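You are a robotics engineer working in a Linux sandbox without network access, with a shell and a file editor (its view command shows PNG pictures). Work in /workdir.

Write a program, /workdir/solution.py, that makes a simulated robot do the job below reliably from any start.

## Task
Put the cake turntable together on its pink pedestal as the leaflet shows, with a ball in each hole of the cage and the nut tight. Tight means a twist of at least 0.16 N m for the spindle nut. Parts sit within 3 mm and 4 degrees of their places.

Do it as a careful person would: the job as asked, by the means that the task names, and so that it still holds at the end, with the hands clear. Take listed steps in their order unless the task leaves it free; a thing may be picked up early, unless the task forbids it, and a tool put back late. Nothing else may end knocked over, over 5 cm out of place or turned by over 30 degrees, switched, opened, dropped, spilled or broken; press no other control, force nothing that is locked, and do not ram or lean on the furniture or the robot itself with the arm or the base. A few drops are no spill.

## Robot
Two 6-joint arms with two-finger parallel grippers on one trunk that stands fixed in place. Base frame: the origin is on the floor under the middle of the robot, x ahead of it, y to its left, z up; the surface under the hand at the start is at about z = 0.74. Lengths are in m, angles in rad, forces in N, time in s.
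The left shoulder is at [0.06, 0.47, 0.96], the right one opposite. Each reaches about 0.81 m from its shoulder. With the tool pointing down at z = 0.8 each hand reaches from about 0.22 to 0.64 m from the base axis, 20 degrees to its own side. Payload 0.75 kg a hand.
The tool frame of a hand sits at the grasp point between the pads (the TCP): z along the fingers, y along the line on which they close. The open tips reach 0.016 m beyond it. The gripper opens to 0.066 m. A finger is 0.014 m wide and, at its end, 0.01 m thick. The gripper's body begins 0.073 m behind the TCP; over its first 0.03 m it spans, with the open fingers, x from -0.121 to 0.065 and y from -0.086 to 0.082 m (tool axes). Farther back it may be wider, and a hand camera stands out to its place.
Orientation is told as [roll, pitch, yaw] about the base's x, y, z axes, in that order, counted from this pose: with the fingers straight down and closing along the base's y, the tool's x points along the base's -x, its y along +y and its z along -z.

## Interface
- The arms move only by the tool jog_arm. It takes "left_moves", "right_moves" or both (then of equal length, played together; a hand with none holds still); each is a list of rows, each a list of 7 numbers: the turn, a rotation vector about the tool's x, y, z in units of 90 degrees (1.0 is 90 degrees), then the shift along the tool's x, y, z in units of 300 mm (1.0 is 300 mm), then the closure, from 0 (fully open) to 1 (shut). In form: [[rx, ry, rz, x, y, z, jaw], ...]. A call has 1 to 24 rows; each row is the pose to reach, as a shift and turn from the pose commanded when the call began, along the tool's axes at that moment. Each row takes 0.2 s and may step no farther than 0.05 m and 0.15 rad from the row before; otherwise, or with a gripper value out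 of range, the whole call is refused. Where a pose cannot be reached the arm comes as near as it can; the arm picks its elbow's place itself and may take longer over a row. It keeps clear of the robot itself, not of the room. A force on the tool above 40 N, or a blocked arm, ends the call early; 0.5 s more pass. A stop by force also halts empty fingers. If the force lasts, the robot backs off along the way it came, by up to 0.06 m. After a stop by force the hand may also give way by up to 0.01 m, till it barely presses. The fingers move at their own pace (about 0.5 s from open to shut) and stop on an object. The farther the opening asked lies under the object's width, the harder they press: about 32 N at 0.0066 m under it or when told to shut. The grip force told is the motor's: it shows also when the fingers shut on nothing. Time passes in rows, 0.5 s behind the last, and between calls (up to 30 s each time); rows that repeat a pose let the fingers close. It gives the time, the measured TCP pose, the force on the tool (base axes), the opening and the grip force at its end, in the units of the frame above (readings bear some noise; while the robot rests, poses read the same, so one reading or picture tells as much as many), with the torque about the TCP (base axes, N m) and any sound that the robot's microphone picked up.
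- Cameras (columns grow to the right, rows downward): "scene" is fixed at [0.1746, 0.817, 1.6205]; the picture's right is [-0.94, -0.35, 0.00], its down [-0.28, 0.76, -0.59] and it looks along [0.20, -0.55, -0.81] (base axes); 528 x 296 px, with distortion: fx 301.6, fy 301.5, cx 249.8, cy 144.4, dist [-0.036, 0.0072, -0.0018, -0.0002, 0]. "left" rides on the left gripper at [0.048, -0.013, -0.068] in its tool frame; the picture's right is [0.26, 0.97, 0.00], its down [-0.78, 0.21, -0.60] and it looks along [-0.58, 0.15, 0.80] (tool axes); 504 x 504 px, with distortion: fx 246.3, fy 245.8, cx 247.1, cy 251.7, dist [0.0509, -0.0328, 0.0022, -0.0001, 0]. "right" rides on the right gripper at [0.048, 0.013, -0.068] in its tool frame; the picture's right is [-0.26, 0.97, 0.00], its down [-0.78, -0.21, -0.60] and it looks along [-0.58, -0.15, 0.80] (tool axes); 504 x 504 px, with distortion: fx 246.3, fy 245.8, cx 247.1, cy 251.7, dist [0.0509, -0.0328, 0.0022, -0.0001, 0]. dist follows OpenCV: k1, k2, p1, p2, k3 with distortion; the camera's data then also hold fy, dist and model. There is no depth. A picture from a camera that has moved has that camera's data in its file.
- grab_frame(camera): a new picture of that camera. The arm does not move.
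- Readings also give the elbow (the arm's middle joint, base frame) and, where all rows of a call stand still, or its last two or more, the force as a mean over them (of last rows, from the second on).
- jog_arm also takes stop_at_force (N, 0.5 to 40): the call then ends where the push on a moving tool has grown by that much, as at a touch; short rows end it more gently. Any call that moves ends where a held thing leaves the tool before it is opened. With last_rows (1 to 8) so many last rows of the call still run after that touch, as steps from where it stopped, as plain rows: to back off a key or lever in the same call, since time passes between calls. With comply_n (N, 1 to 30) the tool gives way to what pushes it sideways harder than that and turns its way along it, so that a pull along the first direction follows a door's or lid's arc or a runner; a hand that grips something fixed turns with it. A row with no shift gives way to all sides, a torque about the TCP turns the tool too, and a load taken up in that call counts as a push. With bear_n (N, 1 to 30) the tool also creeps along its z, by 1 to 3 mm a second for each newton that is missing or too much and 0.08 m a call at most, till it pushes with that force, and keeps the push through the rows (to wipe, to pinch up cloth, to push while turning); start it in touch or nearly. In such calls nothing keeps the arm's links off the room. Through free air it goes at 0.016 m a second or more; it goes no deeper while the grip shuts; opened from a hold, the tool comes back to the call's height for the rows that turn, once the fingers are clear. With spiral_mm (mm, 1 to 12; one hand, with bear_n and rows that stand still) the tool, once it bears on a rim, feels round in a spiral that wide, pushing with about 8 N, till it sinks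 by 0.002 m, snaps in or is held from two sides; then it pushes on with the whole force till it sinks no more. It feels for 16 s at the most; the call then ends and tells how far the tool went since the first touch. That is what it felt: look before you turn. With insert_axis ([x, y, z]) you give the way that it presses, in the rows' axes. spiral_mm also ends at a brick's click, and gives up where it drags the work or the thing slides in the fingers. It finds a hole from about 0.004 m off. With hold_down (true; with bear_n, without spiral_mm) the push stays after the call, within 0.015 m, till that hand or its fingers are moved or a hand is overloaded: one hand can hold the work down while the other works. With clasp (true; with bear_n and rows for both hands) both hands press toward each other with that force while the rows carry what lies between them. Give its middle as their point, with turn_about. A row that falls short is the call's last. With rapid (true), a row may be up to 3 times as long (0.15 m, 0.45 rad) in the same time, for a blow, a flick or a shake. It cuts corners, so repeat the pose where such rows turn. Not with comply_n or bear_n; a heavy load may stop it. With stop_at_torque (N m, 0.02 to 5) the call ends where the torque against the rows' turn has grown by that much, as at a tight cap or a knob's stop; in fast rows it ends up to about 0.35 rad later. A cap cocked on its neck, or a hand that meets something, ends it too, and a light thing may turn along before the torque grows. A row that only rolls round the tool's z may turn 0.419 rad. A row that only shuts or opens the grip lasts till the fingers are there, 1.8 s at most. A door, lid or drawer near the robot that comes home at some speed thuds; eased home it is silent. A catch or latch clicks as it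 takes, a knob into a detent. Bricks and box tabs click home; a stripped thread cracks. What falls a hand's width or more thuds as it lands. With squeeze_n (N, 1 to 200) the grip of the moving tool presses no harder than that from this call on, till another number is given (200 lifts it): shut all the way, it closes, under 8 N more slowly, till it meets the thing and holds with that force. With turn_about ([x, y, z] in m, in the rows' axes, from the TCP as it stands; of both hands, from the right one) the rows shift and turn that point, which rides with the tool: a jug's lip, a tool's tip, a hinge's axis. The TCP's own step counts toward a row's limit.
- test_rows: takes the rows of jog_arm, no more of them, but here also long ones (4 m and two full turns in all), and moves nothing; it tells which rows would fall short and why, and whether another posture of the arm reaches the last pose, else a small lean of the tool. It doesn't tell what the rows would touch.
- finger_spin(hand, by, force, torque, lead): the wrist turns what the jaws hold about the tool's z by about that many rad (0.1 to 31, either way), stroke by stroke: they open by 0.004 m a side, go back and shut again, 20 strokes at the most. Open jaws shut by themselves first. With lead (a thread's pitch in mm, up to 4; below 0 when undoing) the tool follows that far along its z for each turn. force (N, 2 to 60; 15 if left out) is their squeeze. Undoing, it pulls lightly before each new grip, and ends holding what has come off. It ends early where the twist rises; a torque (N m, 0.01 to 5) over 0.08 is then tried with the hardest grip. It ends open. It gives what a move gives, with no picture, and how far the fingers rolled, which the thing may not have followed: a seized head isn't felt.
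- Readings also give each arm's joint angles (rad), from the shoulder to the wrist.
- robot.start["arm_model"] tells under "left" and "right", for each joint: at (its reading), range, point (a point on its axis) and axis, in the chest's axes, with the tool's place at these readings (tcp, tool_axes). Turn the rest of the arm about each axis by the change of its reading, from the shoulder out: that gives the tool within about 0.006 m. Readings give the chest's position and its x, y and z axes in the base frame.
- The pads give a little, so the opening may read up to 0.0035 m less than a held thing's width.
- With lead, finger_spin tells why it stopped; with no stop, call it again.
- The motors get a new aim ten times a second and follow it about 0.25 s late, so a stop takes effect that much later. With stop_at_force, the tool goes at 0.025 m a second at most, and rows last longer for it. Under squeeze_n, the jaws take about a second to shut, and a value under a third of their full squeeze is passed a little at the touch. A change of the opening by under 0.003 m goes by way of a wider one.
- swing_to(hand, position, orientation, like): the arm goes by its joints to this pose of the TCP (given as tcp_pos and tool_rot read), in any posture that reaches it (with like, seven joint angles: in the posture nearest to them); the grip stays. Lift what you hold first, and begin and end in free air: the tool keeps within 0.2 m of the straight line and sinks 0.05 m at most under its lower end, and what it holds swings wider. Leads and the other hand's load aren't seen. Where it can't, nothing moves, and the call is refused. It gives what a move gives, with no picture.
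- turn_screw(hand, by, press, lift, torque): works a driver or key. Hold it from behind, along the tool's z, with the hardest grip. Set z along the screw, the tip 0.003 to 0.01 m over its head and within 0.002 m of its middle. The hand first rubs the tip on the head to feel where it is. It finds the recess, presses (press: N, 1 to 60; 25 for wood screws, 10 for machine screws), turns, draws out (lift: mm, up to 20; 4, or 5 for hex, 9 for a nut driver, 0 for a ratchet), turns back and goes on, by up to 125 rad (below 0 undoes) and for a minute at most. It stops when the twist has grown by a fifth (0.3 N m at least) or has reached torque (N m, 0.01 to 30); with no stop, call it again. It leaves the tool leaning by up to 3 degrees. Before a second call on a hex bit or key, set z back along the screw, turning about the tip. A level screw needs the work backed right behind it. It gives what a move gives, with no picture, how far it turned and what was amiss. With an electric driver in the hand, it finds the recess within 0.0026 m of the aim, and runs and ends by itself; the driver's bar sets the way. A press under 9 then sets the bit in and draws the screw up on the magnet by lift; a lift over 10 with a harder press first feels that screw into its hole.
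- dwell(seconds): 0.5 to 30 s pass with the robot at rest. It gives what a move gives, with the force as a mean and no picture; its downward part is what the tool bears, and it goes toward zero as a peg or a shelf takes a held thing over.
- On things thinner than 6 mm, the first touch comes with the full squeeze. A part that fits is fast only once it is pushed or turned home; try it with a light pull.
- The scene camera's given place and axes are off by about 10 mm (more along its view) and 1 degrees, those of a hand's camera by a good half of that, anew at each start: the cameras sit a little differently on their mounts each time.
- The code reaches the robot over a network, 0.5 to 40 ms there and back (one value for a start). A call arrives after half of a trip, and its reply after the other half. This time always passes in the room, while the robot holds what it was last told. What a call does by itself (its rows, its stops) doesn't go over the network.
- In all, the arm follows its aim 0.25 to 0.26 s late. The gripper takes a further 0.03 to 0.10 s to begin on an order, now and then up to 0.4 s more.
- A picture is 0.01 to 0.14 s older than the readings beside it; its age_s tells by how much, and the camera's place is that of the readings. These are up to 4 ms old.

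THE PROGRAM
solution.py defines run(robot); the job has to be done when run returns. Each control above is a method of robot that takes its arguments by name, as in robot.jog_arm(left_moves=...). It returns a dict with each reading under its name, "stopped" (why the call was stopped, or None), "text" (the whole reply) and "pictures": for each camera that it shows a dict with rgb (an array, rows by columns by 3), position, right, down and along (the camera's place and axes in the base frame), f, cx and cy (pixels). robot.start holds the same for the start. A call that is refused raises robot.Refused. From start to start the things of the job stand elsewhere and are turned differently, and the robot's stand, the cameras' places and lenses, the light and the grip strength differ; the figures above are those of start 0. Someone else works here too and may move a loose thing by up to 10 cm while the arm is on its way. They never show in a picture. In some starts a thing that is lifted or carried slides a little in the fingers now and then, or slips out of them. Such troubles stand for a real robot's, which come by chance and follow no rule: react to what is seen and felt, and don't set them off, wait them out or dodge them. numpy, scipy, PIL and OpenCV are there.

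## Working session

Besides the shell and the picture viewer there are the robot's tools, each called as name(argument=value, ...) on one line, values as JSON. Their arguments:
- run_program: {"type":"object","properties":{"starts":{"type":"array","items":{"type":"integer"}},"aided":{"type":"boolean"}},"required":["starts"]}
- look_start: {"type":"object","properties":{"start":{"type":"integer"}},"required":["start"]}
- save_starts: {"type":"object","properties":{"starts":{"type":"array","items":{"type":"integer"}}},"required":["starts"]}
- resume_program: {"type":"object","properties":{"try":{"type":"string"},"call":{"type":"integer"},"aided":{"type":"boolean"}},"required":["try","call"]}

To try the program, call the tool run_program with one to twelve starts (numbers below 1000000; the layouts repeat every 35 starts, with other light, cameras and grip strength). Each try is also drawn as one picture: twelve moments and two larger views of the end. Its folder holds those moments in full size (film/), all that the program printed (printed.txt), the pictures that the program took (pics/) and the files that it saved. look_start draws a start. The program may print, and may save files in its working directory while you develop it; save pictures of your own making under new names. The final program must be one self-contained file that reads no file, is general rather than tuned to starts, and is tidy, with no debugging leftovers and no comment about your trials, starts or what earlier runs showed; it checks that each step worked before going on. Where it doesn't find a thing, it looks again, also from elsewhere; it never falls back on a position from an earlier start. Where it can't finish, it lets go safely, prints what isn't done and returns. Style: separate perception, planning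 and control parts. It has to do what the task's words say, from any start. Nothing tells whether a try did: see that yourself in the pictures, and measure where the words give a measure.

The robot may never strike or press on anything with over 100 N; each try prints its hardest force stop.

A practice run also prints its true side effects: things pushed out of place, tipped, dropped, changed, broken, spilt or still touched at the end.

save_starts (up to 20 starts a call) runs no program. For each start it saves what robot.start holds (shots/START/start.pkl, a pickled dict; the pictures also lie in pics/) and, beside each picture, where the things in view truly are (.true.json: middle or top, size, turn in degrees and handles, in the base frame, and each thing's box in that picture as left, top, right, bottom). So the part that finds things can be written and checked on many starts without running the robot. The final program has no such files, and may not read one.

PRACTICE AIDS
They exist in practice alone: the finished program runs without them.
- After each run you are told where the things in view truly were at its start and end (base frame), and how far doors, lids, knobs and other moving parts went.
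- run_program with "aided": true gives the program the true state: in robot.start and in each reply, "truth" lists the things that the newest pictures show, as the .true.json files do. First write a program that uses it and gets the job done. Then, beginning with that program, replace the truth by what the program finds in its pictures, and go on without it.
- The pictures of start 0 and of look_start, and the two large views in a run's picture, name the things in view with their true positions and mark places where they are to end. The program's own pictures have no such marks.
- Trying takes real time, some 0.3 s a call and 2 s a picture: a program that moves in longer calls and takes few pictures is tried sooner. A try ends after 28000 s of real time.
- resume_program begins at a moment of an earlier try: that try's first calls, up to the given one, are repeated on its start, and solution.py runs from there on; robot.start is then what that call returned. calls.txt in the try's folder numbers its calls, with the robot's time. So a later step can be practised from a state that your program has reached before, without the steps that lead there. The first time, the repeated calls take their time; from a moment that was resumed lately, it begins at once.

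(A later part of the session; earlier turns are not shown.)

```bash
cd /workdir; cat src/b_perception.py | head -400
```

```text
# ======================================================================================================
# Perception
# ======================================================================================================

class Shape:
    """A part as the camera sees it: edges and round bodies about an origin in the middle of its foot.

    Bodies are cylinders (radius, bottom, top). A cue names the colour on the inner side of an outline;
    a hint names what must show near the part's middle for a spot to be worth a closer look.
    """

    def __init__(self, name, bodies=(), hint=None):
        self.name, self.bodies, self.hint = name, list(bodies), hint
        self.edges, self.walls, self.sphere = [], [], 0.0

    def edge(self, points, tangents, faces, cue, crease):
        """Edge points between two faces; they show as an outline, or also as a crease."""
        spread = [np.broadcast_to(np.array(item, float), np.shape(points)) for item in (points, tangents, *faces)]
        self.edges.append((*spread, cue, crease))
        return self

    def rim(self, radius, height, lid=1, cue=None, crease=False, hole=False, at=(0, 0), count=None):
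        around = compass(count or int(np.clip(radius * 1500, 20, 96)))
        return self.edge(np.r_[at, height] + radius * around, np.cross(UP, around),
                         (-around if hole else around, lid * UP), cue, crease)

    def drum(self, radius, bottom, top, cue=None, **options):
        if top - bottom > 0.6 * radius and not options:
            self.walls.append((radius, bottom, top, cue))
        return self.rim(radius, top, 1, cue, **options).rim(radius, bottom, -1, cue, **options)

    def bore(self, radius, height, at=(0, 0)):
        return self.rim(radius, height, crease=True, hole=True, at=at)

    def plate(self, radius, bottom, top, cue):
        return self.rim(radius, top, 1, cue, crease=True).rim(radius, bottom, -1, cue)

    def line(self, start, end, outward, cue=None, count=16):
        points = np.linspace(start, end, count)
        return self.edge(points, unit(points[-1] - points[0]), (outward, outward), cue, None)

    def ball(self, radius):
        self.sphere = radius
        return self

    def add(self, other, lift=0.0):
        """Takes in the edges of another part that stands higher by the lift."""
        self.edges += [(points + lift * UP, *rest) for points, *rest in other.edges]
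        self.walls += [(radius, bottom + lift, top + lift, cue) for radius, bottom, top, cue in other.walls]
        return self

    def outline(self, eye, every=1):
        """Yields points, unit steps outward across the sight line, which points show, and the cue."""
        eye = eye[..., None, :]
        for points, tangents, first, second, cue, crease in self.edges:
            points, tangents, first, second = (item[::every] for item in (points, tangents, first, second))
            sight = eye - points
            faces = (sight * first).sum(-1) > 0, (sight * second).sum(-1) > 0
            across = unit(np.cross(tangents, sight))
            across *= np.sign((across * (first + second)).sum(-1, keepdims=True) + 1e-9)
            shows = faces[0] | faces[1] if crease else faces[0] ^ faces[1]
            yield points + 0 * sight, across, shows | (crease is None), cue
        for radius, bottom, top, cue in self.walls:
            heights = np.linspace(bottom, top, int((top - bottom) / 0.0025) + 2)[1:-1][::every]
            graze = np.arccos(np.minimum(1, radius / (norm(eye[..., :2], axis=-1) + 1e-9)))
            angles = np.arctan2(eye[..., 1], eye[..., 0]) + graze * np.repeat([1, -1], len(heights))
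            across = np.stack([np.cos(angles), np.sin(angles), 0 * angles], -1)
            yield radius * across + np.tile(heights, 2)[:, None] * UP, across, graze + 0 * angles > 0.2, cue
        if self.sphere:
            sight, around = eye - self.sphere * UP, compass(32 // every)
            level = unit(np.cross(sight, [0.02, 0.03, 1.0]))
            across = around[:, :1] * level + around[:, 1:2] * np.cross(unit(sight), level)
            reach = self.sphere / np.sqrt(1 - self.sphere ** 2 / (sight ** 2).sum(-1, keepdims=True))
            yield self.sphere * UP + reach * across, across, np.ones(across.shape[:-1], bool), None

    def hides(self, points, eye, shrink=0.0006):
        """Which points lie behind one of the bodies."""
        sight, hidden = eye - points, np.zeros(points.shape[:-1], bool)
        climb = np.where(abs(sight[..., 2]) < 1e-9, 1e-9, sight[..., 2])
        nearest = -(points[..., :2] * sight[..., :2]).sum(-1) / ((sight[..., :2] ** 2).sum(-1) + 1e-12)
        for radius, bottom, top in self.bodies:
            ends = np.clip([(height - points[..., 2]) / climb for height in (bottom + shrink, top - shrink)], 0, 1)
            passing = points[..., :2] + np.clip(nearest, ends.min(0), ends.max(0))[..., None] * sight[..., :2]
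            hidden |= (ends[0] != ends[1]) & (norm(passing, axis=-1) < radius - shrink)
        return hidden

    def turned_over(self, place):
        return place @ pose(self.height * UP, rot_y(np.pi))

    @property
    def radius(self):
        return max((body[0] for body in self.bodies), default=0.15)

    @property
    def height(self):
        return max((body[2] for body in self.bodies), default=0.0)


# Heights above the pedestal's foot.
RACE, DISC_SEAT, PLATTER_SEAT, HUB_TOP, SHOULDER = 0.0543, 0.0733, 0.0786, 0.0943, 0.095
NUT_SEAT, NUT_START, THREAD_TOP = 0.0975, 0.1057, 0.109
PITCH = 0.00125
CAGE_PLATE, POCKETS = 0.008, 0.047 * compass(6)
SKIRT, SOCKET_DEPTH, RIM = 0.025, 0.034, np.array([-0.11, 0.0, 0.032])
TRAY_FLOOR, TRAY_RIM, TRAY_HALF, POST_SPOT = 0.004, 0.012, np.array([0.17, 0.14]), np.array([0.045, 0.0, 0.004])
LEAFLET_HALF, LEAFLET_TOP = 0.21, np.array([0.193, 0.0, 0.265])
WORK_AREA = np.array([[0.2, -0.55], [0.78, 0.95]])

BASE = Shape("base").rim(0.085, 0.0078, cue="pink", crease=True)
PEDESTAL = Shape("pedestal", [(0.085, 0, 0.0078), (0.0645, 0.047, RACE), (0.005, RACE, THREAD_TOP)])
PEDESTAL.add(BASE).rim(0.06425, RACE, cue="grey", crease=True)
BUSH = Shape("bush", [(0.009, 0, 0.041)], "brass").drum(0.009, 0.0005, 0.0402, "yellow")
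CAGE = Shape("cage", [(0.064, 0.003, CAGE_PLATE), (0.0147, 0, 0.018)]).plate(0.064, 0.003, CAGE_PLATE, "green")
CAGE_HOLES = Shape("holes", CAGE.bodies).add(CAGE)
for pocket in POCKETS:
    CAGE_HOLES.bore(0.0101, CAGE_PLATE, pocket[:2])
CAGE.bore(0.0095, 0.018)
BALL = Shape("ball", [(0.0095, 0, 0.019)], "glint").ball(0.0095)
DISC = Shape("disc", [(0.064, 0, 0.0053), (0.02, 0.0053, 0.021)]).drum(0.064, 0, 0.0053, "dark").bore(0.0094, 0.021)
NUT = Shape("nut", [(0.014, 0, 0.0115), (0.0122, 0.0115, 0.013)], "brass").drum(0.0137, 0.001, 0.0114, "yellow")
NUT.bore(0.0042, 0.013)
PLATTER = Shape("platter", [(0.0343, 0, SKIRT), (0.11, SKIRT, 0.039)]).rim(0.11, 0.039, cue="white", crease=True)
SOCKET = Shape("socket", [(0.0343, 0, SOCKET_DEPTH), (0.11, SOCKET_DEPTH, 0.039)])
SOCKET.rim(0.0343, 0, -1, crease=True).walls.append((0.0343, 0, SKIRT, None))
PLATTER_SIDE = Shape("platter's side", SOCKET.bodies).add(SOCKET)
PLATTER_SIDE.rim(0.11, 0.039, crease=True, count=300).rim(0.11, SKIRT, -1, crease=True, count=240)
HUB = Shape("hub").rim(0.064, 0.0053, crease=True)
HUB.walls.append((0.02, 0.0053, 0.018, None))
POST = Shape("post", [(0.02, 0, 0.06)])


def tray_shape():
    shape = Shape("tray")
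    for normal in compass(4):
        middle, along = np.r_[TRAY_HALF, 0] * normal + TRAY_RIM * UP, np.r_[TRAY_HALF - 0.025, 0] * np.cross(UP, normal)
        shape.line(middle - along, middle + along, normal, "grey", 24)
    return shape


def leaflet_shape():
    half = np.array([0, LEAFLET_HALF, 0])
    shape = Shape("leaflet").line(-half, half, -LEAFLET_TOP, "white", 40)
    return shape.line(half, half + LEAFLET_TOP / 2, half, "white").line(-half, LEAFLET_TOP / 2 - half, -half, "white")


TRAY, LEAFLET = tray_shape(), leaflet_shape()

FINGER_TIP, FINGER_FRONT, FINGER_BACK = 0.0152, 0.008, -0.0016


def finger_corners(side, width):
    """A finger's two corners at the tip, and the ways in which its outline runs back from them."""
    near, far = (np.array([x, side * width / 2, FINGER_TIP]) for x in (FINGER_FRONT, FINGER_BACK))
    return near, far, np.array([0.209, side * 0.414, -1]), np.array([-0.350, side * 0.0953, -1])


def fingers_shape(width):
    shape = Shape("fingers")
    for side in (1, -1):
        near, far, near_way, far_way = finger_corners(side, width)
        back = near + [0, side * 0.0026, 0]
        shape.line(0.85 * near + 0.15 * far, 0.15 * near + 0.85 * far, [0, -side, 1], "dark", 8)
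        shape.line(far + 0.003 * far_way, far + 0.05 * far_way, [-1, -side, 0], "dark", 24)
        shape.line(back + 0.003 * near_way, back + 0.036 * near_way, [1, side * 0.3, 1], "dark", 20)
    return shape


@dataclass(eq=False)
class Thing:
    """Something in the room, where it was last seen, and whether it is built into the turntable."""
    shape: Shape
    place: np.ndarray
    fitted: bool = False

    @property
    def spot(self):
        return self.place[:3, 3]

    @property
    def lying(self):
        return self.place[2, 2] < 0.5

    def hides(self, points, eye):
        inward = inv(self.place)
        return self.shape.hides(apply(inward, points), apply(inward, eye), -0.0015)

    def distance(self, points, footprint=False):
        """How far the points are from it, or from the ground that it takes up."""
        x, y, z = np.moveaxis(apply(inv(self.place), points), -1, 0)
        if self.shape is LEAFLET:
            slope = unit(LEAFLET_TOP)
            return np.max([z * slope[0] - x * slope[2], abs(y) - LEAFLET_HALF, z - LEAFLET_TOP[2]], 0)
        if self.shape is TRAY:
            beyond = np.stack([abs(x), abs(y)], -1) - TRAY_HALF
            outside = norm(np.maximum(beyond, 0), axis=-1) + np.minimum(beyond.max(-1), 0)
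            rim = np.maximum(abs(outside + 0.004) - 0.004, z - TRAY_RIM)
            return rim if footprint else np.minimum(rim, np.maximum(outside, z - TRAY_FLOOR + 0.004))
        if footprint:
            return np.hypot(x, y) - self.shape.bodies[0][0]
        gaps = [(np.hypot(x, y) - radius, np.maximum(bottom - z, z - top)) for radius, bottom, top in self.shape.bodies]
        return np.min([np.hypot(*np.maximum(gap, 0)) + np.minimum(np.maximum(*gap), 0) for gap in gaps], 0)


def sample(image, pixels):
    flat = np.asarray(pixels, np.float32).reshape(-1, 2)
    rows = np.concatenate([flat, np.zeros((256 - len(flat) % 256, 2), np.float32)]).reshape(-1, 256, 2)
    values = cv2.remap(image, rows, None, cv2.INTER_LINEAR, borderMode=cv2.BORDER_REPLICATE)
    return values.reshape(-1, *image.shape[2:])[:len(flat)].reshape(pixels.shape[:-1] + image.shape[2:])


class Camera:
    """A hand's camera: its lens, where it truly sits on the hand, and its colour cast."""

    WOOD = np.array([1.0, 0.775, 0.5])

    def __init__(self, shot, chain, joints):
        self.chain = chain
        self.focus, self.centre = np.array([shot["f"], shot["fy"]]), np.array([shot["cx"], shot["cy"]])
        self.distortion = np.array(shot["dist"], float)
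        self.told = inv(chain.forward(joints)) @ self.place_of(shot)
        self.mount = self.by_fingers = self.told
        self.gains = np.ones(3, np.float32)

    @staticmethod
    def place_of(shot):
        axes = np.array([shot["right"], shot["down"], shot["along"]]).T
        return pose(shot["position"], Rotation.from_matrix(axes).as_matrix())

    def project(self, points):
        depth = np.maximum(points[..., 2], 1e-4)
        x, y = points[..., 0] / depth, points[..., 1] / depth
        k1, k2, p1, p2, k3 = self.distortion
        square = np.minimum(x * x + y * y, 2.5)
        radial = 1 + square * (k1 + square * (k2 + square * k3))
        radial, mixed = radial + 2 * np.clip(p1 * y + p2 * x, -0.1, 0.1), square[..., None] * [p2, p1]
        return (np.stack([x * radial, y * radial], -1) + mixed) * self.focus + self.centre

    def balance(self, images):
        """Sets the gains so that the table's wood has the same hue in every light."""
        colours = np.concatenate([image[:220:4, ::4].reshape(-1, 3) for image in images]).astype(float)
        colours = colours[(colours[:, 0] > 50) & (colours[:, 0] < 245)]
        hues = colours / colours[:, :1]
        wood = (hues[:, 2] < 0.72 * hues[:, 1]) & (hues[:, 2] > 0.15) & (hues[:, 1] > 0.5) & (hues[:, 1] < 0.9)
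        if wood.sum() > 200:
            self.gains = (self.WOOD / np.median(hues[wood], 0)).astype(np.float32)


class Picture:
    """A picture of a hand's camera, with the arm's posture and what the hand itself covers."""

    def __init__(self, camera, shot, width):
        self.camera, self.raw, self.width = camera, shot["rgb"], width
        self.joints = camera.chain.inverse(camera.place_of(shot) @ inv(camera.told))

    @property
    def tool(self):
        return self.camera.chain.true_pose(self.joints)

    @property
    def place(self):
        return self.tool @ self.camera.mount

    @functools.lru_cache(24)
    def layer(self, name):
        """The colours, a colour cue, or the pixels in which the room cannot be seen."""
        return np.float32(self.covered() if name == "covered" else self.tint(name))

    def tint(self, name):
        if name == "colour":
            return cv2.GaussianBlur(self.raw.astype(np.float32) * self.camera.gains, (0, 0), 0.7)
        colour = self.layer("colour")
        red, green, blue = cv2.split(colour)
        light = (red + green + blue) / 3 + 8
        if name == "pink":
            return np.clip(((red + blue) / 2 - green) / light * 5, 0, 1)
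        if name == "green":
            return np.log(np.maximum(green - np.maximum(red, blue), 0) + 0.1 * light + 3) * 0.7
        if name == "yellow":
            glare = np.clip(np.minimum(np.minimum(red, green / self.camera.gains[1]) - 215, green - blue) / 20, 0, 1)
            return np.maximum(3 * glare, 5 * (np.minimum(green, red * 0.95) - blue) / (green + 6))
        if name == "brass":
            return cv2.dilate(self.layer("yellow"), np.ones((15, 15))) > 2.5
        if name == "glint":
            peaks = cv2.morphologyEx(np.log(light), cv2.MORPH_TOPHAT, np.ones((11, 11)))
            return cv2.dilate(peaks, np.ones((21, 21))) > 0.12
        if name == "grey":
            return np.clip(1.4 - (red - np.minimum(green, blue)) / light * 3, 0, 1)
        if name == "white":
            return 2 * np.log(blue + 8)
        return -2 * np.log(light)

    def covered(self):
        mask = np.ones(self.raw.shape[:2], np.uint8)
        mask[4:-4, 4:-4] = 0
        for side in (1, -1):
            near, far, near_way, far_way = finger_corners(side, self.width)
            back = near + [0, side * 0.0026, 0]
            chain = [far + length * far_way for length in (0.075, 0.06, 0.04, 0.02, 0)] + [near]
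            chain += [back + length * near_way for length in (0, 0.015, 0.03)]
            pixels = self.camera.project(apply(inv(self.camera.mount), np.array(chain)))
            edge = np.sign(pixels[-1, 0] - pixels[5, 0]) * 2000
            rise = min(0, (pixels[-1, 1] - pixels[-2, 1]) / abs(pixels[-1, 0] - pixels[-2, 0]))
            corners = [pixels[-1] + [edge, 2000 * rise], [edge, 2000], [pixels[0, 0], 2000]]
            cv2.fillPoly(mask, [np.int32(np.vstack([pixels, corners]).round())], 1)
        return cv2.dilate(mask, np.ones((7, 7), np.uint8))

    def clear(self, pixels):
        return sample(self.layer("covered"), pixels) < 0.5

    def trace(self, pixels, normals, cue, reach):
        """How far along each normal the best edge lies, in pixels, and whether there is one."""
        steps = np.arange(-reach - 2, reach + 2.01, 0.5)
        lines = pixels[:, None] + steps[:, None] * normals[:, None]
        colours, steps = sample(self.layer("colour"), lines), steps[4:-4]
        slope = norm(colours[:, 5:-3] - colours[:, 3:-5], axis=2)
        score = slope / np.sqrt(colours[:, 4:-4].mean(2) + 10) * np.exp(-0.7 * (steps / reach) ** 2)
        if cue:
            level = sample(self.layer(cue), lines)
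            score *= np.clip(3 * (level[:, :-8] - level[:, 8:]) - 0.15, 0, 1)
        score[:, 1:-1] *= (slope[:, 1:-1] >= slope[:, 2:]) & (slope[:, 1:-1] > slope[:, :-2])
        score[:, [0, -1]] = 0
        rows, best = np.arange(len(pixels)), np.clip(score.argmax(1), 1, len(steps) - 2)
        before, peak, after = (slope[rows, best + step] for step in (-1, 0, 1))
        fine = np.clip(0.25 * (before - after) / np.minimum(before - 2 * peak + after, -1e-6), -0.5, 0.5)
        return steps[best] + fine, score[rows, best] > 0.3


@dataclass
class Fit:
    """Where a shape was found; the share of its visible outline that lies on edges tells how surely."""
    place: np.ndarray
    count: int
    visible: int
    weight: np.ndarray

    @property
    def share(self):
        return self.count / max(self.visible, 1)


WIDE = (12, 8, 5, 3, 2, 2)  # how many pixels away a fit seeks its edges, round by round


def measure(shape, place, picture, reach, blockers):
    """The outline's misses in pixels, how they change with the shape's pose, and which have an edge."""
    relative = inv(picture.place) @ place
    eye, parts = inv(relative)[:3, 3], [(np.zeros(0), np.zeros((0, 6)), np.zeros(0, bool))]
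    for points, across, shows, cue in shape.outline(eye):
        pixels = picture.camera.project(apply(relative, points))
        shows = shows & (bool(shape.sphere) | ~shape.hides(points, eye))
        if shape.name != "fingers":
            shows &= picture.clear(pixels)
        for blocker in blockers:
            shows &= ~blocker.hides(apply(place, points), apply(place, eye))
        if not shows.any():
            continue
        points, across, pixels = points[shows], across[shows], pixels[shows]
        moved = picture.camera.project(apply(relative, points[:, None] + 1e-5 * np.eye(3)))
        flow = (moved - pixels[:, None]) / 1e-5
        along = np.einsum("ni,nij->nj", np.cross(across, eye - points), flow)
        normals = unit(along[:, ::-1] * [1, -1])
        normals *= np.sign(np.einsum("ni,nij,nj->n", across, flow, normals))[:, None]
        pull = np.einsum("nij,nj->ni", flow, normals)
        misses, found = picture.trace(pixels, normals, cue, reach)
        parts.append((misses, np.c_[pull, np.cross(points, pull)], found))
    return [np.concatenate(column) for column in zip(*parts)]


def fit(shape, guess, pictures, doubt, reaches=(8, 5, 3, 2), blockers=()):
    """Moves the shape from a guess, uncertain by doubt in its own six axes, onto the pictures' edges."""
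    place, prior = guess, np.diag(1 / np.square(doubt))
    for reach in reaches:
        misses, slopes, found = map(np.concatenate, zip(*(measure(shape, place, picture, reach, blockers)
                                                          for picture in pictures)))
        drift, step = untwist(inv(guess) @ place), np.zeros(6)
        for scale in reach * np.array([1, 0.5, 0.3, 0.2, 0.2]):
            trust = found / (1 + ((misses - slopes @ step) / scale) ** 2) / max(1, reach / 2) ** 2
            weight = slopes.T @ (slopes * trust[:, None])
            step = np.linalg.solve(weight + prior, slopes.T @ (trust * misses) - prior @ drift)
        place = place @ twist(step)
    hits = found & (abs(misses - slopes @ step) < 0.8)
    return Fit(place, int(hits.sum()), len(hits), weight)


def outline_likeness(shape, picture, spots, rotation):
    """For each spot: how well the colours on both sides of the outline fit, and how much of it shows."""
    place = picture.place
    eyes, inward = np.float32((place[:3, 3] - spots) @ rotation), np.float32(rotation.T @ place[:3, :3])
    total, seen, whole = np.zeros((3, len(spots)))
    for points, across, shows, cue in shape.outline(eyes, 2):
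        sight, offset = points - eyes[:, None], across * (0.002 if shape.radius < 0.03 else 0.007)
        inner, outer = (picture.camera.project((sight + way * offset) @ inward) for way in (-1, 1))
        clear = shows & picture.clear(inner) & picture.clear(outer)
        if cue:
            contrast = sample(picture.layer(cue), inner) - sample(picture.layer(cue), outer)
            total += (np.clip(contrast / 0.7, -1, 1) * clear).sum(1)
            seen, whole = seen + clear.sum(1), whole + shows.sum(1)
    return total / np.maximum(seen, 1), seen / np.maximum(whole, 1)
```

```bash
cd /workdir; cat src/b_perception.py | tail -n +401
```

```text
def ball_rings(picture, spots, rings, count):
    """Pixels on rings about each ball; the inner ones follow the core, in which it mirrors the room."""
    inward, radius = inv(picture.place), BALL.sphere
    sight = apply(inward, spots + radius * UP)
    level, middle = unit(np.cross(sight, [0, 1, 0])), picture.camera.project(sight)
    axes = [(picture.camera.project(sight + radius * way) - picture.camera.project(sight - radius * way)) / 2
            for way in (level, np.cross(unit(sight), level))]
    rise = picture.camera.project(apply(inward, spots + 1.2 * radius * UP)) - middle
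    rings = np.array(rings)[:, None, None]
    around = np.einsum("rai,inj->nraj", rings * compass(count)[:, :2], np.array(axes))
    return middle[:, None, None] + around + rise[:, None, None] * (rings < 0.8)


def ball_likeness(shape, picture, spots, rotation):
    """A steel ball shows as a grey core with a glint, closed all round and not part of any bright line."""
    pixels = ball_rings(picture, spots, (0.15, 0.35, 0.55, 0.75, 0.95, 1.2, 1.5), 16)
    colours = sample(picture.layer("colour"), pixels) + 8
    logs, light = np.log(colours), np.log(colours.mean(-1))
    blue, core = logs[..., 2] - logs[..., 0], np.sort(light[:, :3].reshape(len(spots), -1))
    peak = core[:, -3:].mean(1)

    def line_through(rings):
        return rings.max(1).reshape(-1, 2, 8).min(1).max(1)

    glint = np.minimum(peak - np.maximum(core[:, :24].mean(1), np.sort(light[:, 3])[:, -5]), 0.6)
    closed = np.log(np.sort(norm(np.diff(logs[:, 1:6], axis=1), axis=-1).sum(1))[:, :3].mean(1) + 0.05)
    lone = np.clip(peak - line_through(light[:, 4:6]), -0.2, 0.5)
    grey = np.clip(blue[:, :3].mean((1, 2)) - line_through(blue[:, 5:]), -0.2, 0.4)
    tinted = np.minimum(abs(logs[:, :3] @ [-0.5, 1, -0.5]).mean((1, 2)), 0.2)
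    shade = np.clip(np.median(light[:, 5:], (1, 2)) - np.median(light[:, 3:5], (1, 2)), -0.3, 0.2)
    score = 0.4 * glint + 0.37 * closed + 1.15 * lone + 0.65 * grey - 5.5 * tinted + shade + 0.04
    shine = core[:, -1] - core[:, 33] - 0.05  # a tray's empty ring seat is as round as a ball, but dull inside
    if np.median(norm(spots - picture.place[:3, 3], axis=1)) < 0.18:
        rim = np.log(sample(picture.layer("colour"), ball_rings(picture, spots, (0.9, 1.05, 1.2), 32)) + 8)
        steps = norm(np.diff(rim, axis=1), axis=-1)
        score = 0.4 * score + 0.8 * np.clip(10 * steps[:, 0] - 15 * steps[:, 1], -0.3, 1).mean(1)
        mottle = np.median(abs(light[:, :3] - np.roll(light[:, :3], 2, 2)), (1, 2))
        shine = np.minimum(shine - 0.1, 2.5 * (mottle - 0.07))
    return np.maximum(score, 0) * np.clip(shine / 0.15, 0, 1), picture.clear(pixels).mean((1, 2)) ** 3


def roughness(picture, spot):
    """How mottled a pocket looks: a ball mirrors the room, the bare race is plain. None if it is hidden."""
    pixels = ball_rings(picture, spot[None] - 0.002 * UP, (0.15, 0.3, 0.45, 0.6), 16).reshape(-1, 2)
    colours = sample(picture.layer("colour"), pixels)
    steel = colours[:, 1] < 1.15 * np.maximum(colours[:, 0], colours[:, 2])
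    if not picture.clear(pixels).all() or steel.sum() < 25:
        return None
    light, plane = np.log(colours[steel].mean(1) + 8), np.c_[pixels - pixels.mean(0), np.ones(len(pixels))][steel]
    return np.median(abs(light - plane @ np.linalg.lstsq(plane, light, rcond=None)[0]))


def votes(shape, picture, middles, rotation, things):
    """For each place of a part's middle: how like it the picture looks there, and how much that counts."""
    place, (scores, counts) = picture.place, np.zeros((2, len(middles)))
    ranges = norm(middles - place[:3, 3], axis=1)
    pixels = picture.camera.project(apply(inv(place), middles))
    keep = np.flatnonzero((abs(pixels - picture.camera.centre) < 290).all(1) & (ranges < 0.52))
    if shape.hint:
        keep = keep[picture.clear(pixels[keep])]
    for thing in things:
        keep = keep[~thing.hides(middles[keep], place[:3, 3])]
    counts[keep] = 1 / np.maximum(ranges[keep], 0.2) ** 2
    if shape.hint:
        keep = keep[sample(picture.layer(shape.hint), pixels[keep]) > 0.5]
    likeness = ball_likeness if shape.sphere else outline_likeness
    for some in (keep[first:first + 3000] for first in range(0, len(keep), 3000)):
        scores[some], showing = likeness(shape, picture, middles[some] - shape.height / 2 * rotation[:, 2], rotation)
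        counts[some] *= showing * (showing > 0.4)
    return scores * (counts > 0), counts


def search(shape, pictures, level, things=(), around=None, least=0.25, rotation=np.eye(3)):
    """Places where the pictures together show such a part, as (score, pose), best first.

    The level is the height of the part's lowest point; around is a middle and how far from it to look."""
    low, high = WORK_AREA if around is None else (around[0][:2] - around[1], around[0][:2] + around[1])
    step = 0.008 if shape.radius > 0.03 else 0.002 if (high - low).max() > 0.05 else 0.001
    level += shape.height / 2 if rotation[2, 2] > 0.5 else shape.radius
    grid = np.stack(np.meshgrid(*map(np.arange, low, high, [step] * 2), level), -1)[:, :, 0]
    free = grid[..., 0] > STAND[0]
    for thing in things:
        free &= thing.distance(grid) > 0.6 * min(shape.radius, shape.height / 2)
    scores, (total, weights) = np.zeros(free.shape), np.zeros((2, free.sum()))
    for picture in pictures:
        scores[free], counts = votes(shape, picture, grid[free], rotation, things)
        if shape.hint and len(pictures) > 1:  # the pictures may disagree by some millimetres
            scores = cv2.dilate(scores, cv2.getStructuringElement(cv2.MORPH_ELLIPSE, (5, 5))) * free
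        total, weights = total + scores[free] * counts, weights + counts
    spots, scores, found = grid[free] - shape.height / 2 * rotation[:, 2], total / (weights + 2), []
    while len(found) < 12 and len(spots) and scores.max() > least:
        apart = norm(spots - spots[scores.argmax()], axis=1)
        crest = np.maximum(scores - 0.8 * scores.max(), 0) * (apart < shape.radius + 0.001)
        found.append((scores.max(), pose(crest @ spots / crest.sum(), rotation)))
        scores[apart < 1.7 * shape.radius + 0.003] = -1
    return found


def calibrate_mount(camera, pictures):
    """Finds where the camera sits on the hand from the outline of the open fingers."""
    still = copy.copy(pictures[0])
    still.raw = np.sort([picture.raw for picture in pictures], 0)[len(pictures) * 3 // 4]
    shape, camera.mount = fingers_shape(still.width), camera.told
    offsets = itertools.product(0.008 * np.arange(-2, 3), 0.006 * np.arange(-2, 3), (0, 0.012, -0.012))
    fits = [fit(shape, still.tool @ pose(offset), [still], [0.008] * 6, (30, 20, 12, 7, 4, 3, 2, 2))
            for offset in offsets]
    best = max(fits, key=lambda found: found.count)
    camera.mount = camera.by_fingers = inv(best.place) @ still.tool @ camera.told
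    return best


def sight(shape, picture, level):
    """A large part in one picture, fitted so loosely that the arm's errors do not matter; or None."""
    best = None
    for _, guess in search(shape, [picture], level)[:2]:
        found = fit(shape, guess, [picture], [0.02, 0.02, 0.015, 0.07, 0.07, 1e-4], WIDE)
        fair = found.place[2, 2] > 0.98 and abs(found.place[2, 3] - level) < 0.04
        if fair and found.share > 0.72 and found.count > 55 and (best is None or found.count > best.count):
            best = found
    return best


def calibrate_arms(cameras, sightings, levels, slack=0.0006):
    """Finds the joints' errors that make all sightings of the large parts agree.

    A sighting is a picture, a shape, its pose in the camera's frame, and the weight of that pose.
    Returns where the parts stand.
    """
    size = 18 * len(cameras)
    shapes = list(dict.fromkeys(shape for _, shape, _, _ in sightings))
    spots = [np.median([(picture.place @ seen)[:3, 3] for picture, other, seen, _ in sightings if other is shape], 0)
             for shape in shapes]
    start = np.r_[np.zeros(size), np.ravel([[*spot[:2], levels[shape][0]] for shape, spot in zip(shapes, spots)])]
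    doubt = np.r_[np.tile(np.repeat([0.01, 0.045, 0.003, 0.005, slack, 0.002], 3), len(cameras)),
                  np.ravel([[0.1, 0.1, levels[shape][1]] for shape in shapes])]
    noise = np.diag(np.square([0.0003, 0.0003, 0.0004, 0.003, 0.003]))
    whiten = [inv(np.linalg.cholesky(inv(weight[:5, :5] + np.eye(5)) + noise)) for *_, weight in sightings]
    backs = [inv(seen) for _, _, seen, _ in sightings]

    def misses(values):
        arms = dict(zip(cameras, values[:size].reshape(-1, 18)))
        places, views, rows = values[size:].reshape(-1, 3), {}, []
        for (picture, shape, _, _), back, scale in zip(sightings, backs, whiten):
            if picture not in views:
                camera, own = picture.camera, arms[picture.camera]
                views[picture] = inv(camera.chain.true_pose(picture.joints, own[:12]) @ twist(own[12:]) @ camera.by_fingers)
            error = back @ views[picture]
            rows.append(scale @ np.r_[apply(error, places[shapes.index(shape)]), -error[1, 2], error[0, 2]])
        return np.array(rows)

    values, trust = start, np.ones(len(sightings))
    for limit in (40, 12, 5, 3):
        values = least_squares(lambda x: np.r_[(misses(x) * trust[:, None]).ravel(), (x - start) / doubt], values,
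                               x_scale=doubt, method="lm", max_nfev=3 * len(values)).x
        bad = norm(misses(values), axis=1)
        trust = 1 / (1 + (bad / limit) ** 2)
    for camera, own in zip(cameras, values[:size].reshape(-1, 18)):
        camera.chain.errors, camera.mount = own[:12], twist(own[12:]) @ camera.by_fingers
    return dict(zip(shapes, values[size:].reshape(-1, 3)))


def floor_at(spot, things):
    """The height of the table or tray under a spot."""
    trays = [thing for thing in things if thing.shape is TRAY]
    on_tray = any((abs(apply(inv(tray.place), spot)[:2]) < TRAY_HALF).all() for tray in trays)
    return TABLE + TRAY_FLOOR * on_tray


def slipped_poses(shape, held):
    """Poses that a part may have taken between the fingers: it can slide out, and the platter can droop and swing."""
    slides = (0, 0.005, 0.01, 0.015)
    if shape in (BALL, NUT):  # these are too short to slide far
        return []
    if shape is not PLATTER:
        return [shifted(held, slide) for slide in itertools.product((0, -0.005, 0.005), [0], slides)]
    pinch, changes = pose(RIM), np.arange(-0.05, 0.5, 0.05) - np.arcsin(held[2, 2])
    turns = [pinch @ pose(rotation=rot_y(change) @ rot_z(swing)) @ inv(pinch) @ pose(rotation=rot_z(-swing))
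             for change in changes for swing in (-0.07, 0, 0.07)]
    return [shifted(held, slide * UP) @ turn for slide in slides for turn in turns]


def fit_held(shape, held, picture):
    """A part's pose between the fingers, or None if the picture does not show it there."""
    def rated(guess):
        if shape is PLATTER:  # its socket tells the right fit from the near ones
            found = fit(PLATTER_SIDE, picture.tool @ guess, [picture], [0.005] * 3 + [0.06, 0.06, 1e-4], WIDE)
            return 0.75 * found.share + 0.25 * fit(SOCKET, found.place, [picture], [1e-5] * 6, (2,)).share, found.place
        tilt = 1e-4 if shape is BALL else 0.06
        found = fit(shape, picture.tool @ guess, [picture], [0.002, 0.002, 0.002, tilt, tilt, 1e-4], WIDE)
        return found.share, found.place

    score, place = rated(held)
    if score < 0.78:
        score, place = max([(score + 0.08, place), *map(rated, slipped_poses(shape, held))], key=lambda pair: pair[0])
    return inv(picture.tool) @ place if score > 0.53 else None


def fit_offered(place, picture):
    """The pose of the nut in the other hand; the two arms may disagree on it by a centimetre."""
    fits = [fit(NUT, place @ pose([x, y, 0]), [picture], [0.004] * 3 + [0.02, 0.02, 1e-4])
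            for x, y in itertools.product(0.004 * np.arange(-2, 3), repeat=2)]
    return max(fits, key=lambda found: found.count).place


class Room:
    """The things on the table, as the pictures have shown them."""

    LANDMARKS = {PEDESTAL: (TABLE, 0.0003), CAGE: (TABLE + TRAY_FLOOR, 0.002), DISC: (TABLE + TRAY_FLOOR, 0.002),
                 PLATTER: (TABLE + 0.017, 0.02)}  # the height of each one's foot, and how sure that is
    LIKENESS = {BALL: 0.46, BUSH: 0.56, NUT: 0.56}  # the least score that makes a spot worth a visit

    def __init__(self):
        self.things, self.sightings, self.false_spots = [], [], []
        self.filled = [False] * len(POCKETS)

    def loose(self, shape):
        return [thing for thing in self.things if thing.shape is shape and not thing.fitted]

    def built_in(self, shape):
        return next((thing for thing in self.things if thing.shape is shape and thing.fitted), None)

    def besides(self, *things):
        return [thing for thing in self.things if thing not in things]

    def on_axis(self, height):
        return self.built_in(PEDESTAL).spot + height * UP

    def pocket(self, index):
        return apply(self.built_in(CAGE).place, POCKETS[index])

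    def note_landmarks(self, pictures):
        for picture, (shape, (level, _)) in itertools.product(pictures, self.LANDMARKS.items()):
            found = sight(shape, picture, level)
            if found:
                self.sightings.append((picture, shape, inv(picture.place) @ found.place, found.weight))

    def sighted(self, shape):
        """Roughly where a landmark has been seen, or None."""
        spots = [(picture.place @ seen)[:3, 3] for picture, other, seen, _ in self.sightings if other is shape]
        return np.median(spots, 0) if spots else None

    def furnish(self, cameras, pictures):
        """Calibrates the arms on the landmarks, then finds all the rest in the pictures."""
        spots = calibrate_arms(cameras, self.sightings, self.LANDMARKS)
        self.things = [Thing(shape, pose(spot), shape is PEDESTAL) for shape, spot in spots.items()]
        for shape, count, around in ((LEAFLET, 1, (np.array([0.7, 0.2]), np.array([0.2, 0.4]))), (TRAY, 2, None)):
            for _, guess in search(shape, pictures, TABLE, around=around, least=0.45)[:count]:
                found = fit(shape, guess, pictures, [0.01, 0.01, 1e-4, 1e-4, 1e-4, 0.05], blockers=self.things)
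                self.things.append(Thing(shape, found.place))
        for shape in (PLATTER, DISC, CAGE, BUSH, NUT):
            if not self.loose(shape):
                self.find(shape, pictures)
        for tray, platter in itertools.product(self.loose(TRAY), self.loose(PLATTER)):
            if norm(tray.spot - platter.spot) < 0.2:
                self.things.append(Thing(POST, tray.place @ pose(POST_SPOT)))
        self.find(BALL, pictures, most=len(POCKETS))

    def find(self, shape, pictures, around=None, most=1, fallen=False):
        """Searches the pictures for loose parts of a kind; a brass one that has fallen may lie on its side."""
        others = [thing for thing in self.things if not (shape is PLATTER and thing.shape is POST)]
        stances = [(TABLE + 0.002, np.eye(3))] + [(TABLE + 0.03, np.eye(3))] * (shape is PLATTER)
        if fallen and shape in (BUSH, NUT):
            stances += [(TABLE + 0.002, rot_z(turn) @ rot_y(np.pi / 2)) for turn in np.arange(12) * np.pi / 12]
        least = self.LIKENESS.get(shape, 0.4)

        def doubts(place):
            return (place[2, 2] < 0.5) + sum(norm(place[:3, 3] - spot) < 0.01 for spot in self.false_spots)

        options = [(score - 0.09 * doubts(place), place) for level, rotation in stances
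                   for score, place in search(shape, pictures, level, others, around, least, rotation)]
        for score, place in sorted(options, key=lambda option: -option[0])[:most]:
            if shape.radius > 0.03:
                found = fit(shape, place, pictures, [0.006, 0.006, 0.004, 0.02, 0.02, 1e-4], blockers=others)
                place, score = found.place, score * (found.share > 0.2)
            else:
                place[2, 3] += floor_at(place[:3, 3], self.things) - TABLE - 0.002
            if score > least:
                self.things.append(Thing(shape, place))

    def refit(self, thing, picture, height_doubt=0.001):
        """Measures a part anew from close by; False if it is not there."""
        shape, place, reaches = thing.shape, thing.place, WIDE
        doubt = [0.003, 0.003, height_doubt, 10 * height_doubt, 10 * height_doubt, 1e-4]
        if thing.lying:
            doubt = [height_doubt, 0.004, 0.004, 0.15, 1e-3, 1e-4]
        elif shape.radius < 0.03:
            reaches = (5, 3, 2, 2)
            if not thing.fitted:
                spots = search(shape, [picture], thing.spot[2], around=(thing.spot, 0.012), least=0.38)
                if not spots:
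                    return False
                place = spots[0][1]
        if shape is not BALL:
            found = fit(shape, place, [picture], doubt, reaches, self.besides(thing))
            if found.share < 0.45 or found.count < 10:
                return False
            place = found.place
        thing.place = place
        return True

    def stack_shape(self, from_side=False):
        """The turntable as far as it is built: its base and the topmost wide part show best.

        Seen from the side, with the platter in the hand, little shows but the hub and the nut."""
        stack = [(thing.shape, thing.spot[2] - self.on_axis(0)[2]) for thing in self.things
                 if thing.fitted and thing.shape is not BALL]
        shape = Shape("turntable", [(radius, bottom + lift, top + lift)
                                    for part, lift in stack for radius, bottom, top in part.bodies])
        part, lift = max((item for item in stack if item[0].radius > 0.03), key=lambda item: item[1])
        if from_side:
            shape.add(HUB, DISC_SEAT).add(NUT, NUT_SEAT)
        return shape.add(part) if part is PEDESTAL else shape.add(BASE).add(part, lift)

    def move_stack(self, spot):
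        shift = spot - self.on_axis(0)
        for thing in self.things:
            if thing.fitted:
                thing.place = shifted(thing.place, shift)

    def refit_stack(self, picture, blockers=()):
        """Measures the turntable anew if enough of it shows; False if it is plainly not where it was."""
        others = [thing for thing in self.things if not thing.fitted or thing.shape is BALL] + list(blockers)
        shape = self.stack_shape(any(blocker.shape is PLATTER for blocker in blockers))
        found = fit(shape, pose(self.on_axis(0)), [picture], [0.003, 0.003, 0.0015, 0.01, 0.01, 1e-4], WIDE, others)
        if found.count >= 20 and found.share > 0.45:
            self.move_stack(apply(found.place, HUB_TOP * UP) - HUB_TOP * UP)
        return found.share > 0.25 or found.visible < 30

    def find_stack(self, pictures):
        shape = self.stack_shape()
        for _, guess in search(shape, pictures, TABLE, around=(self.on_axis(0), 0.15), least=0.3)[:1]:
            self.move_stack(fit(shape, guess, pictures, [0.006, 0.006, 0.001, 0.005, 0.005, 1e-4]).place[:3, 3])

    def inspect_cage(self, picture, blockers=(), margin=0.05):
        """Finds how the cage is turned and which of its pockets hold a ball; False if it does not show.

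        What is known of a pocket stands unless the picture goes against it by the margin."""
        cage, eye = self.built_in(CAGE), picture.place[:3, 3]
        balls = [thing for thing in self.things if thing.shape is BALL and thing.fitted]
        blockers = [self.built_in(BUSH), self.built_in(PEDESTAL), *blockers]
        fits = [fit(CAGE_HOLES, pose(cage.spot, cage.place[:3, :3] @ rot_z(turn)), [picture],
                    [0.003, 0.003, 0.001, 0.01, 0.01, 0.08], blockers=blockers) for turn in np.arange(-3, 4) * 0.15]
        found = max(fits, key=lambda option: option.count)
        if found.share < 0.45 or found.count < 30:
            return False
        self.move_stack(found.place[:3, 3] - RACE * UP)
        cage.place = pose(cage.spot, rot_z(np.arctan2(found.place[1, 0], found.place[0, 0])))
        for index in range(len(POCKETS)):
            rough = roughness(picture, self.pocket(index))
            core = self.pocket(index) + 0.008 * UP + 0.005 * compass(6)
            if rough is not None and not any(blocker.hides(core, eye).any() for blocker in blockers):
                self.filled[index] = bool(rough > 0.13 + (-margin if self.filled[index] else margin))
        self.things = self.besides(*balls) + [Thing(BALL, pose(self.pocket(index)), True)
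                                              for index in np.flatnonzero(self.filled)]
        return True
```

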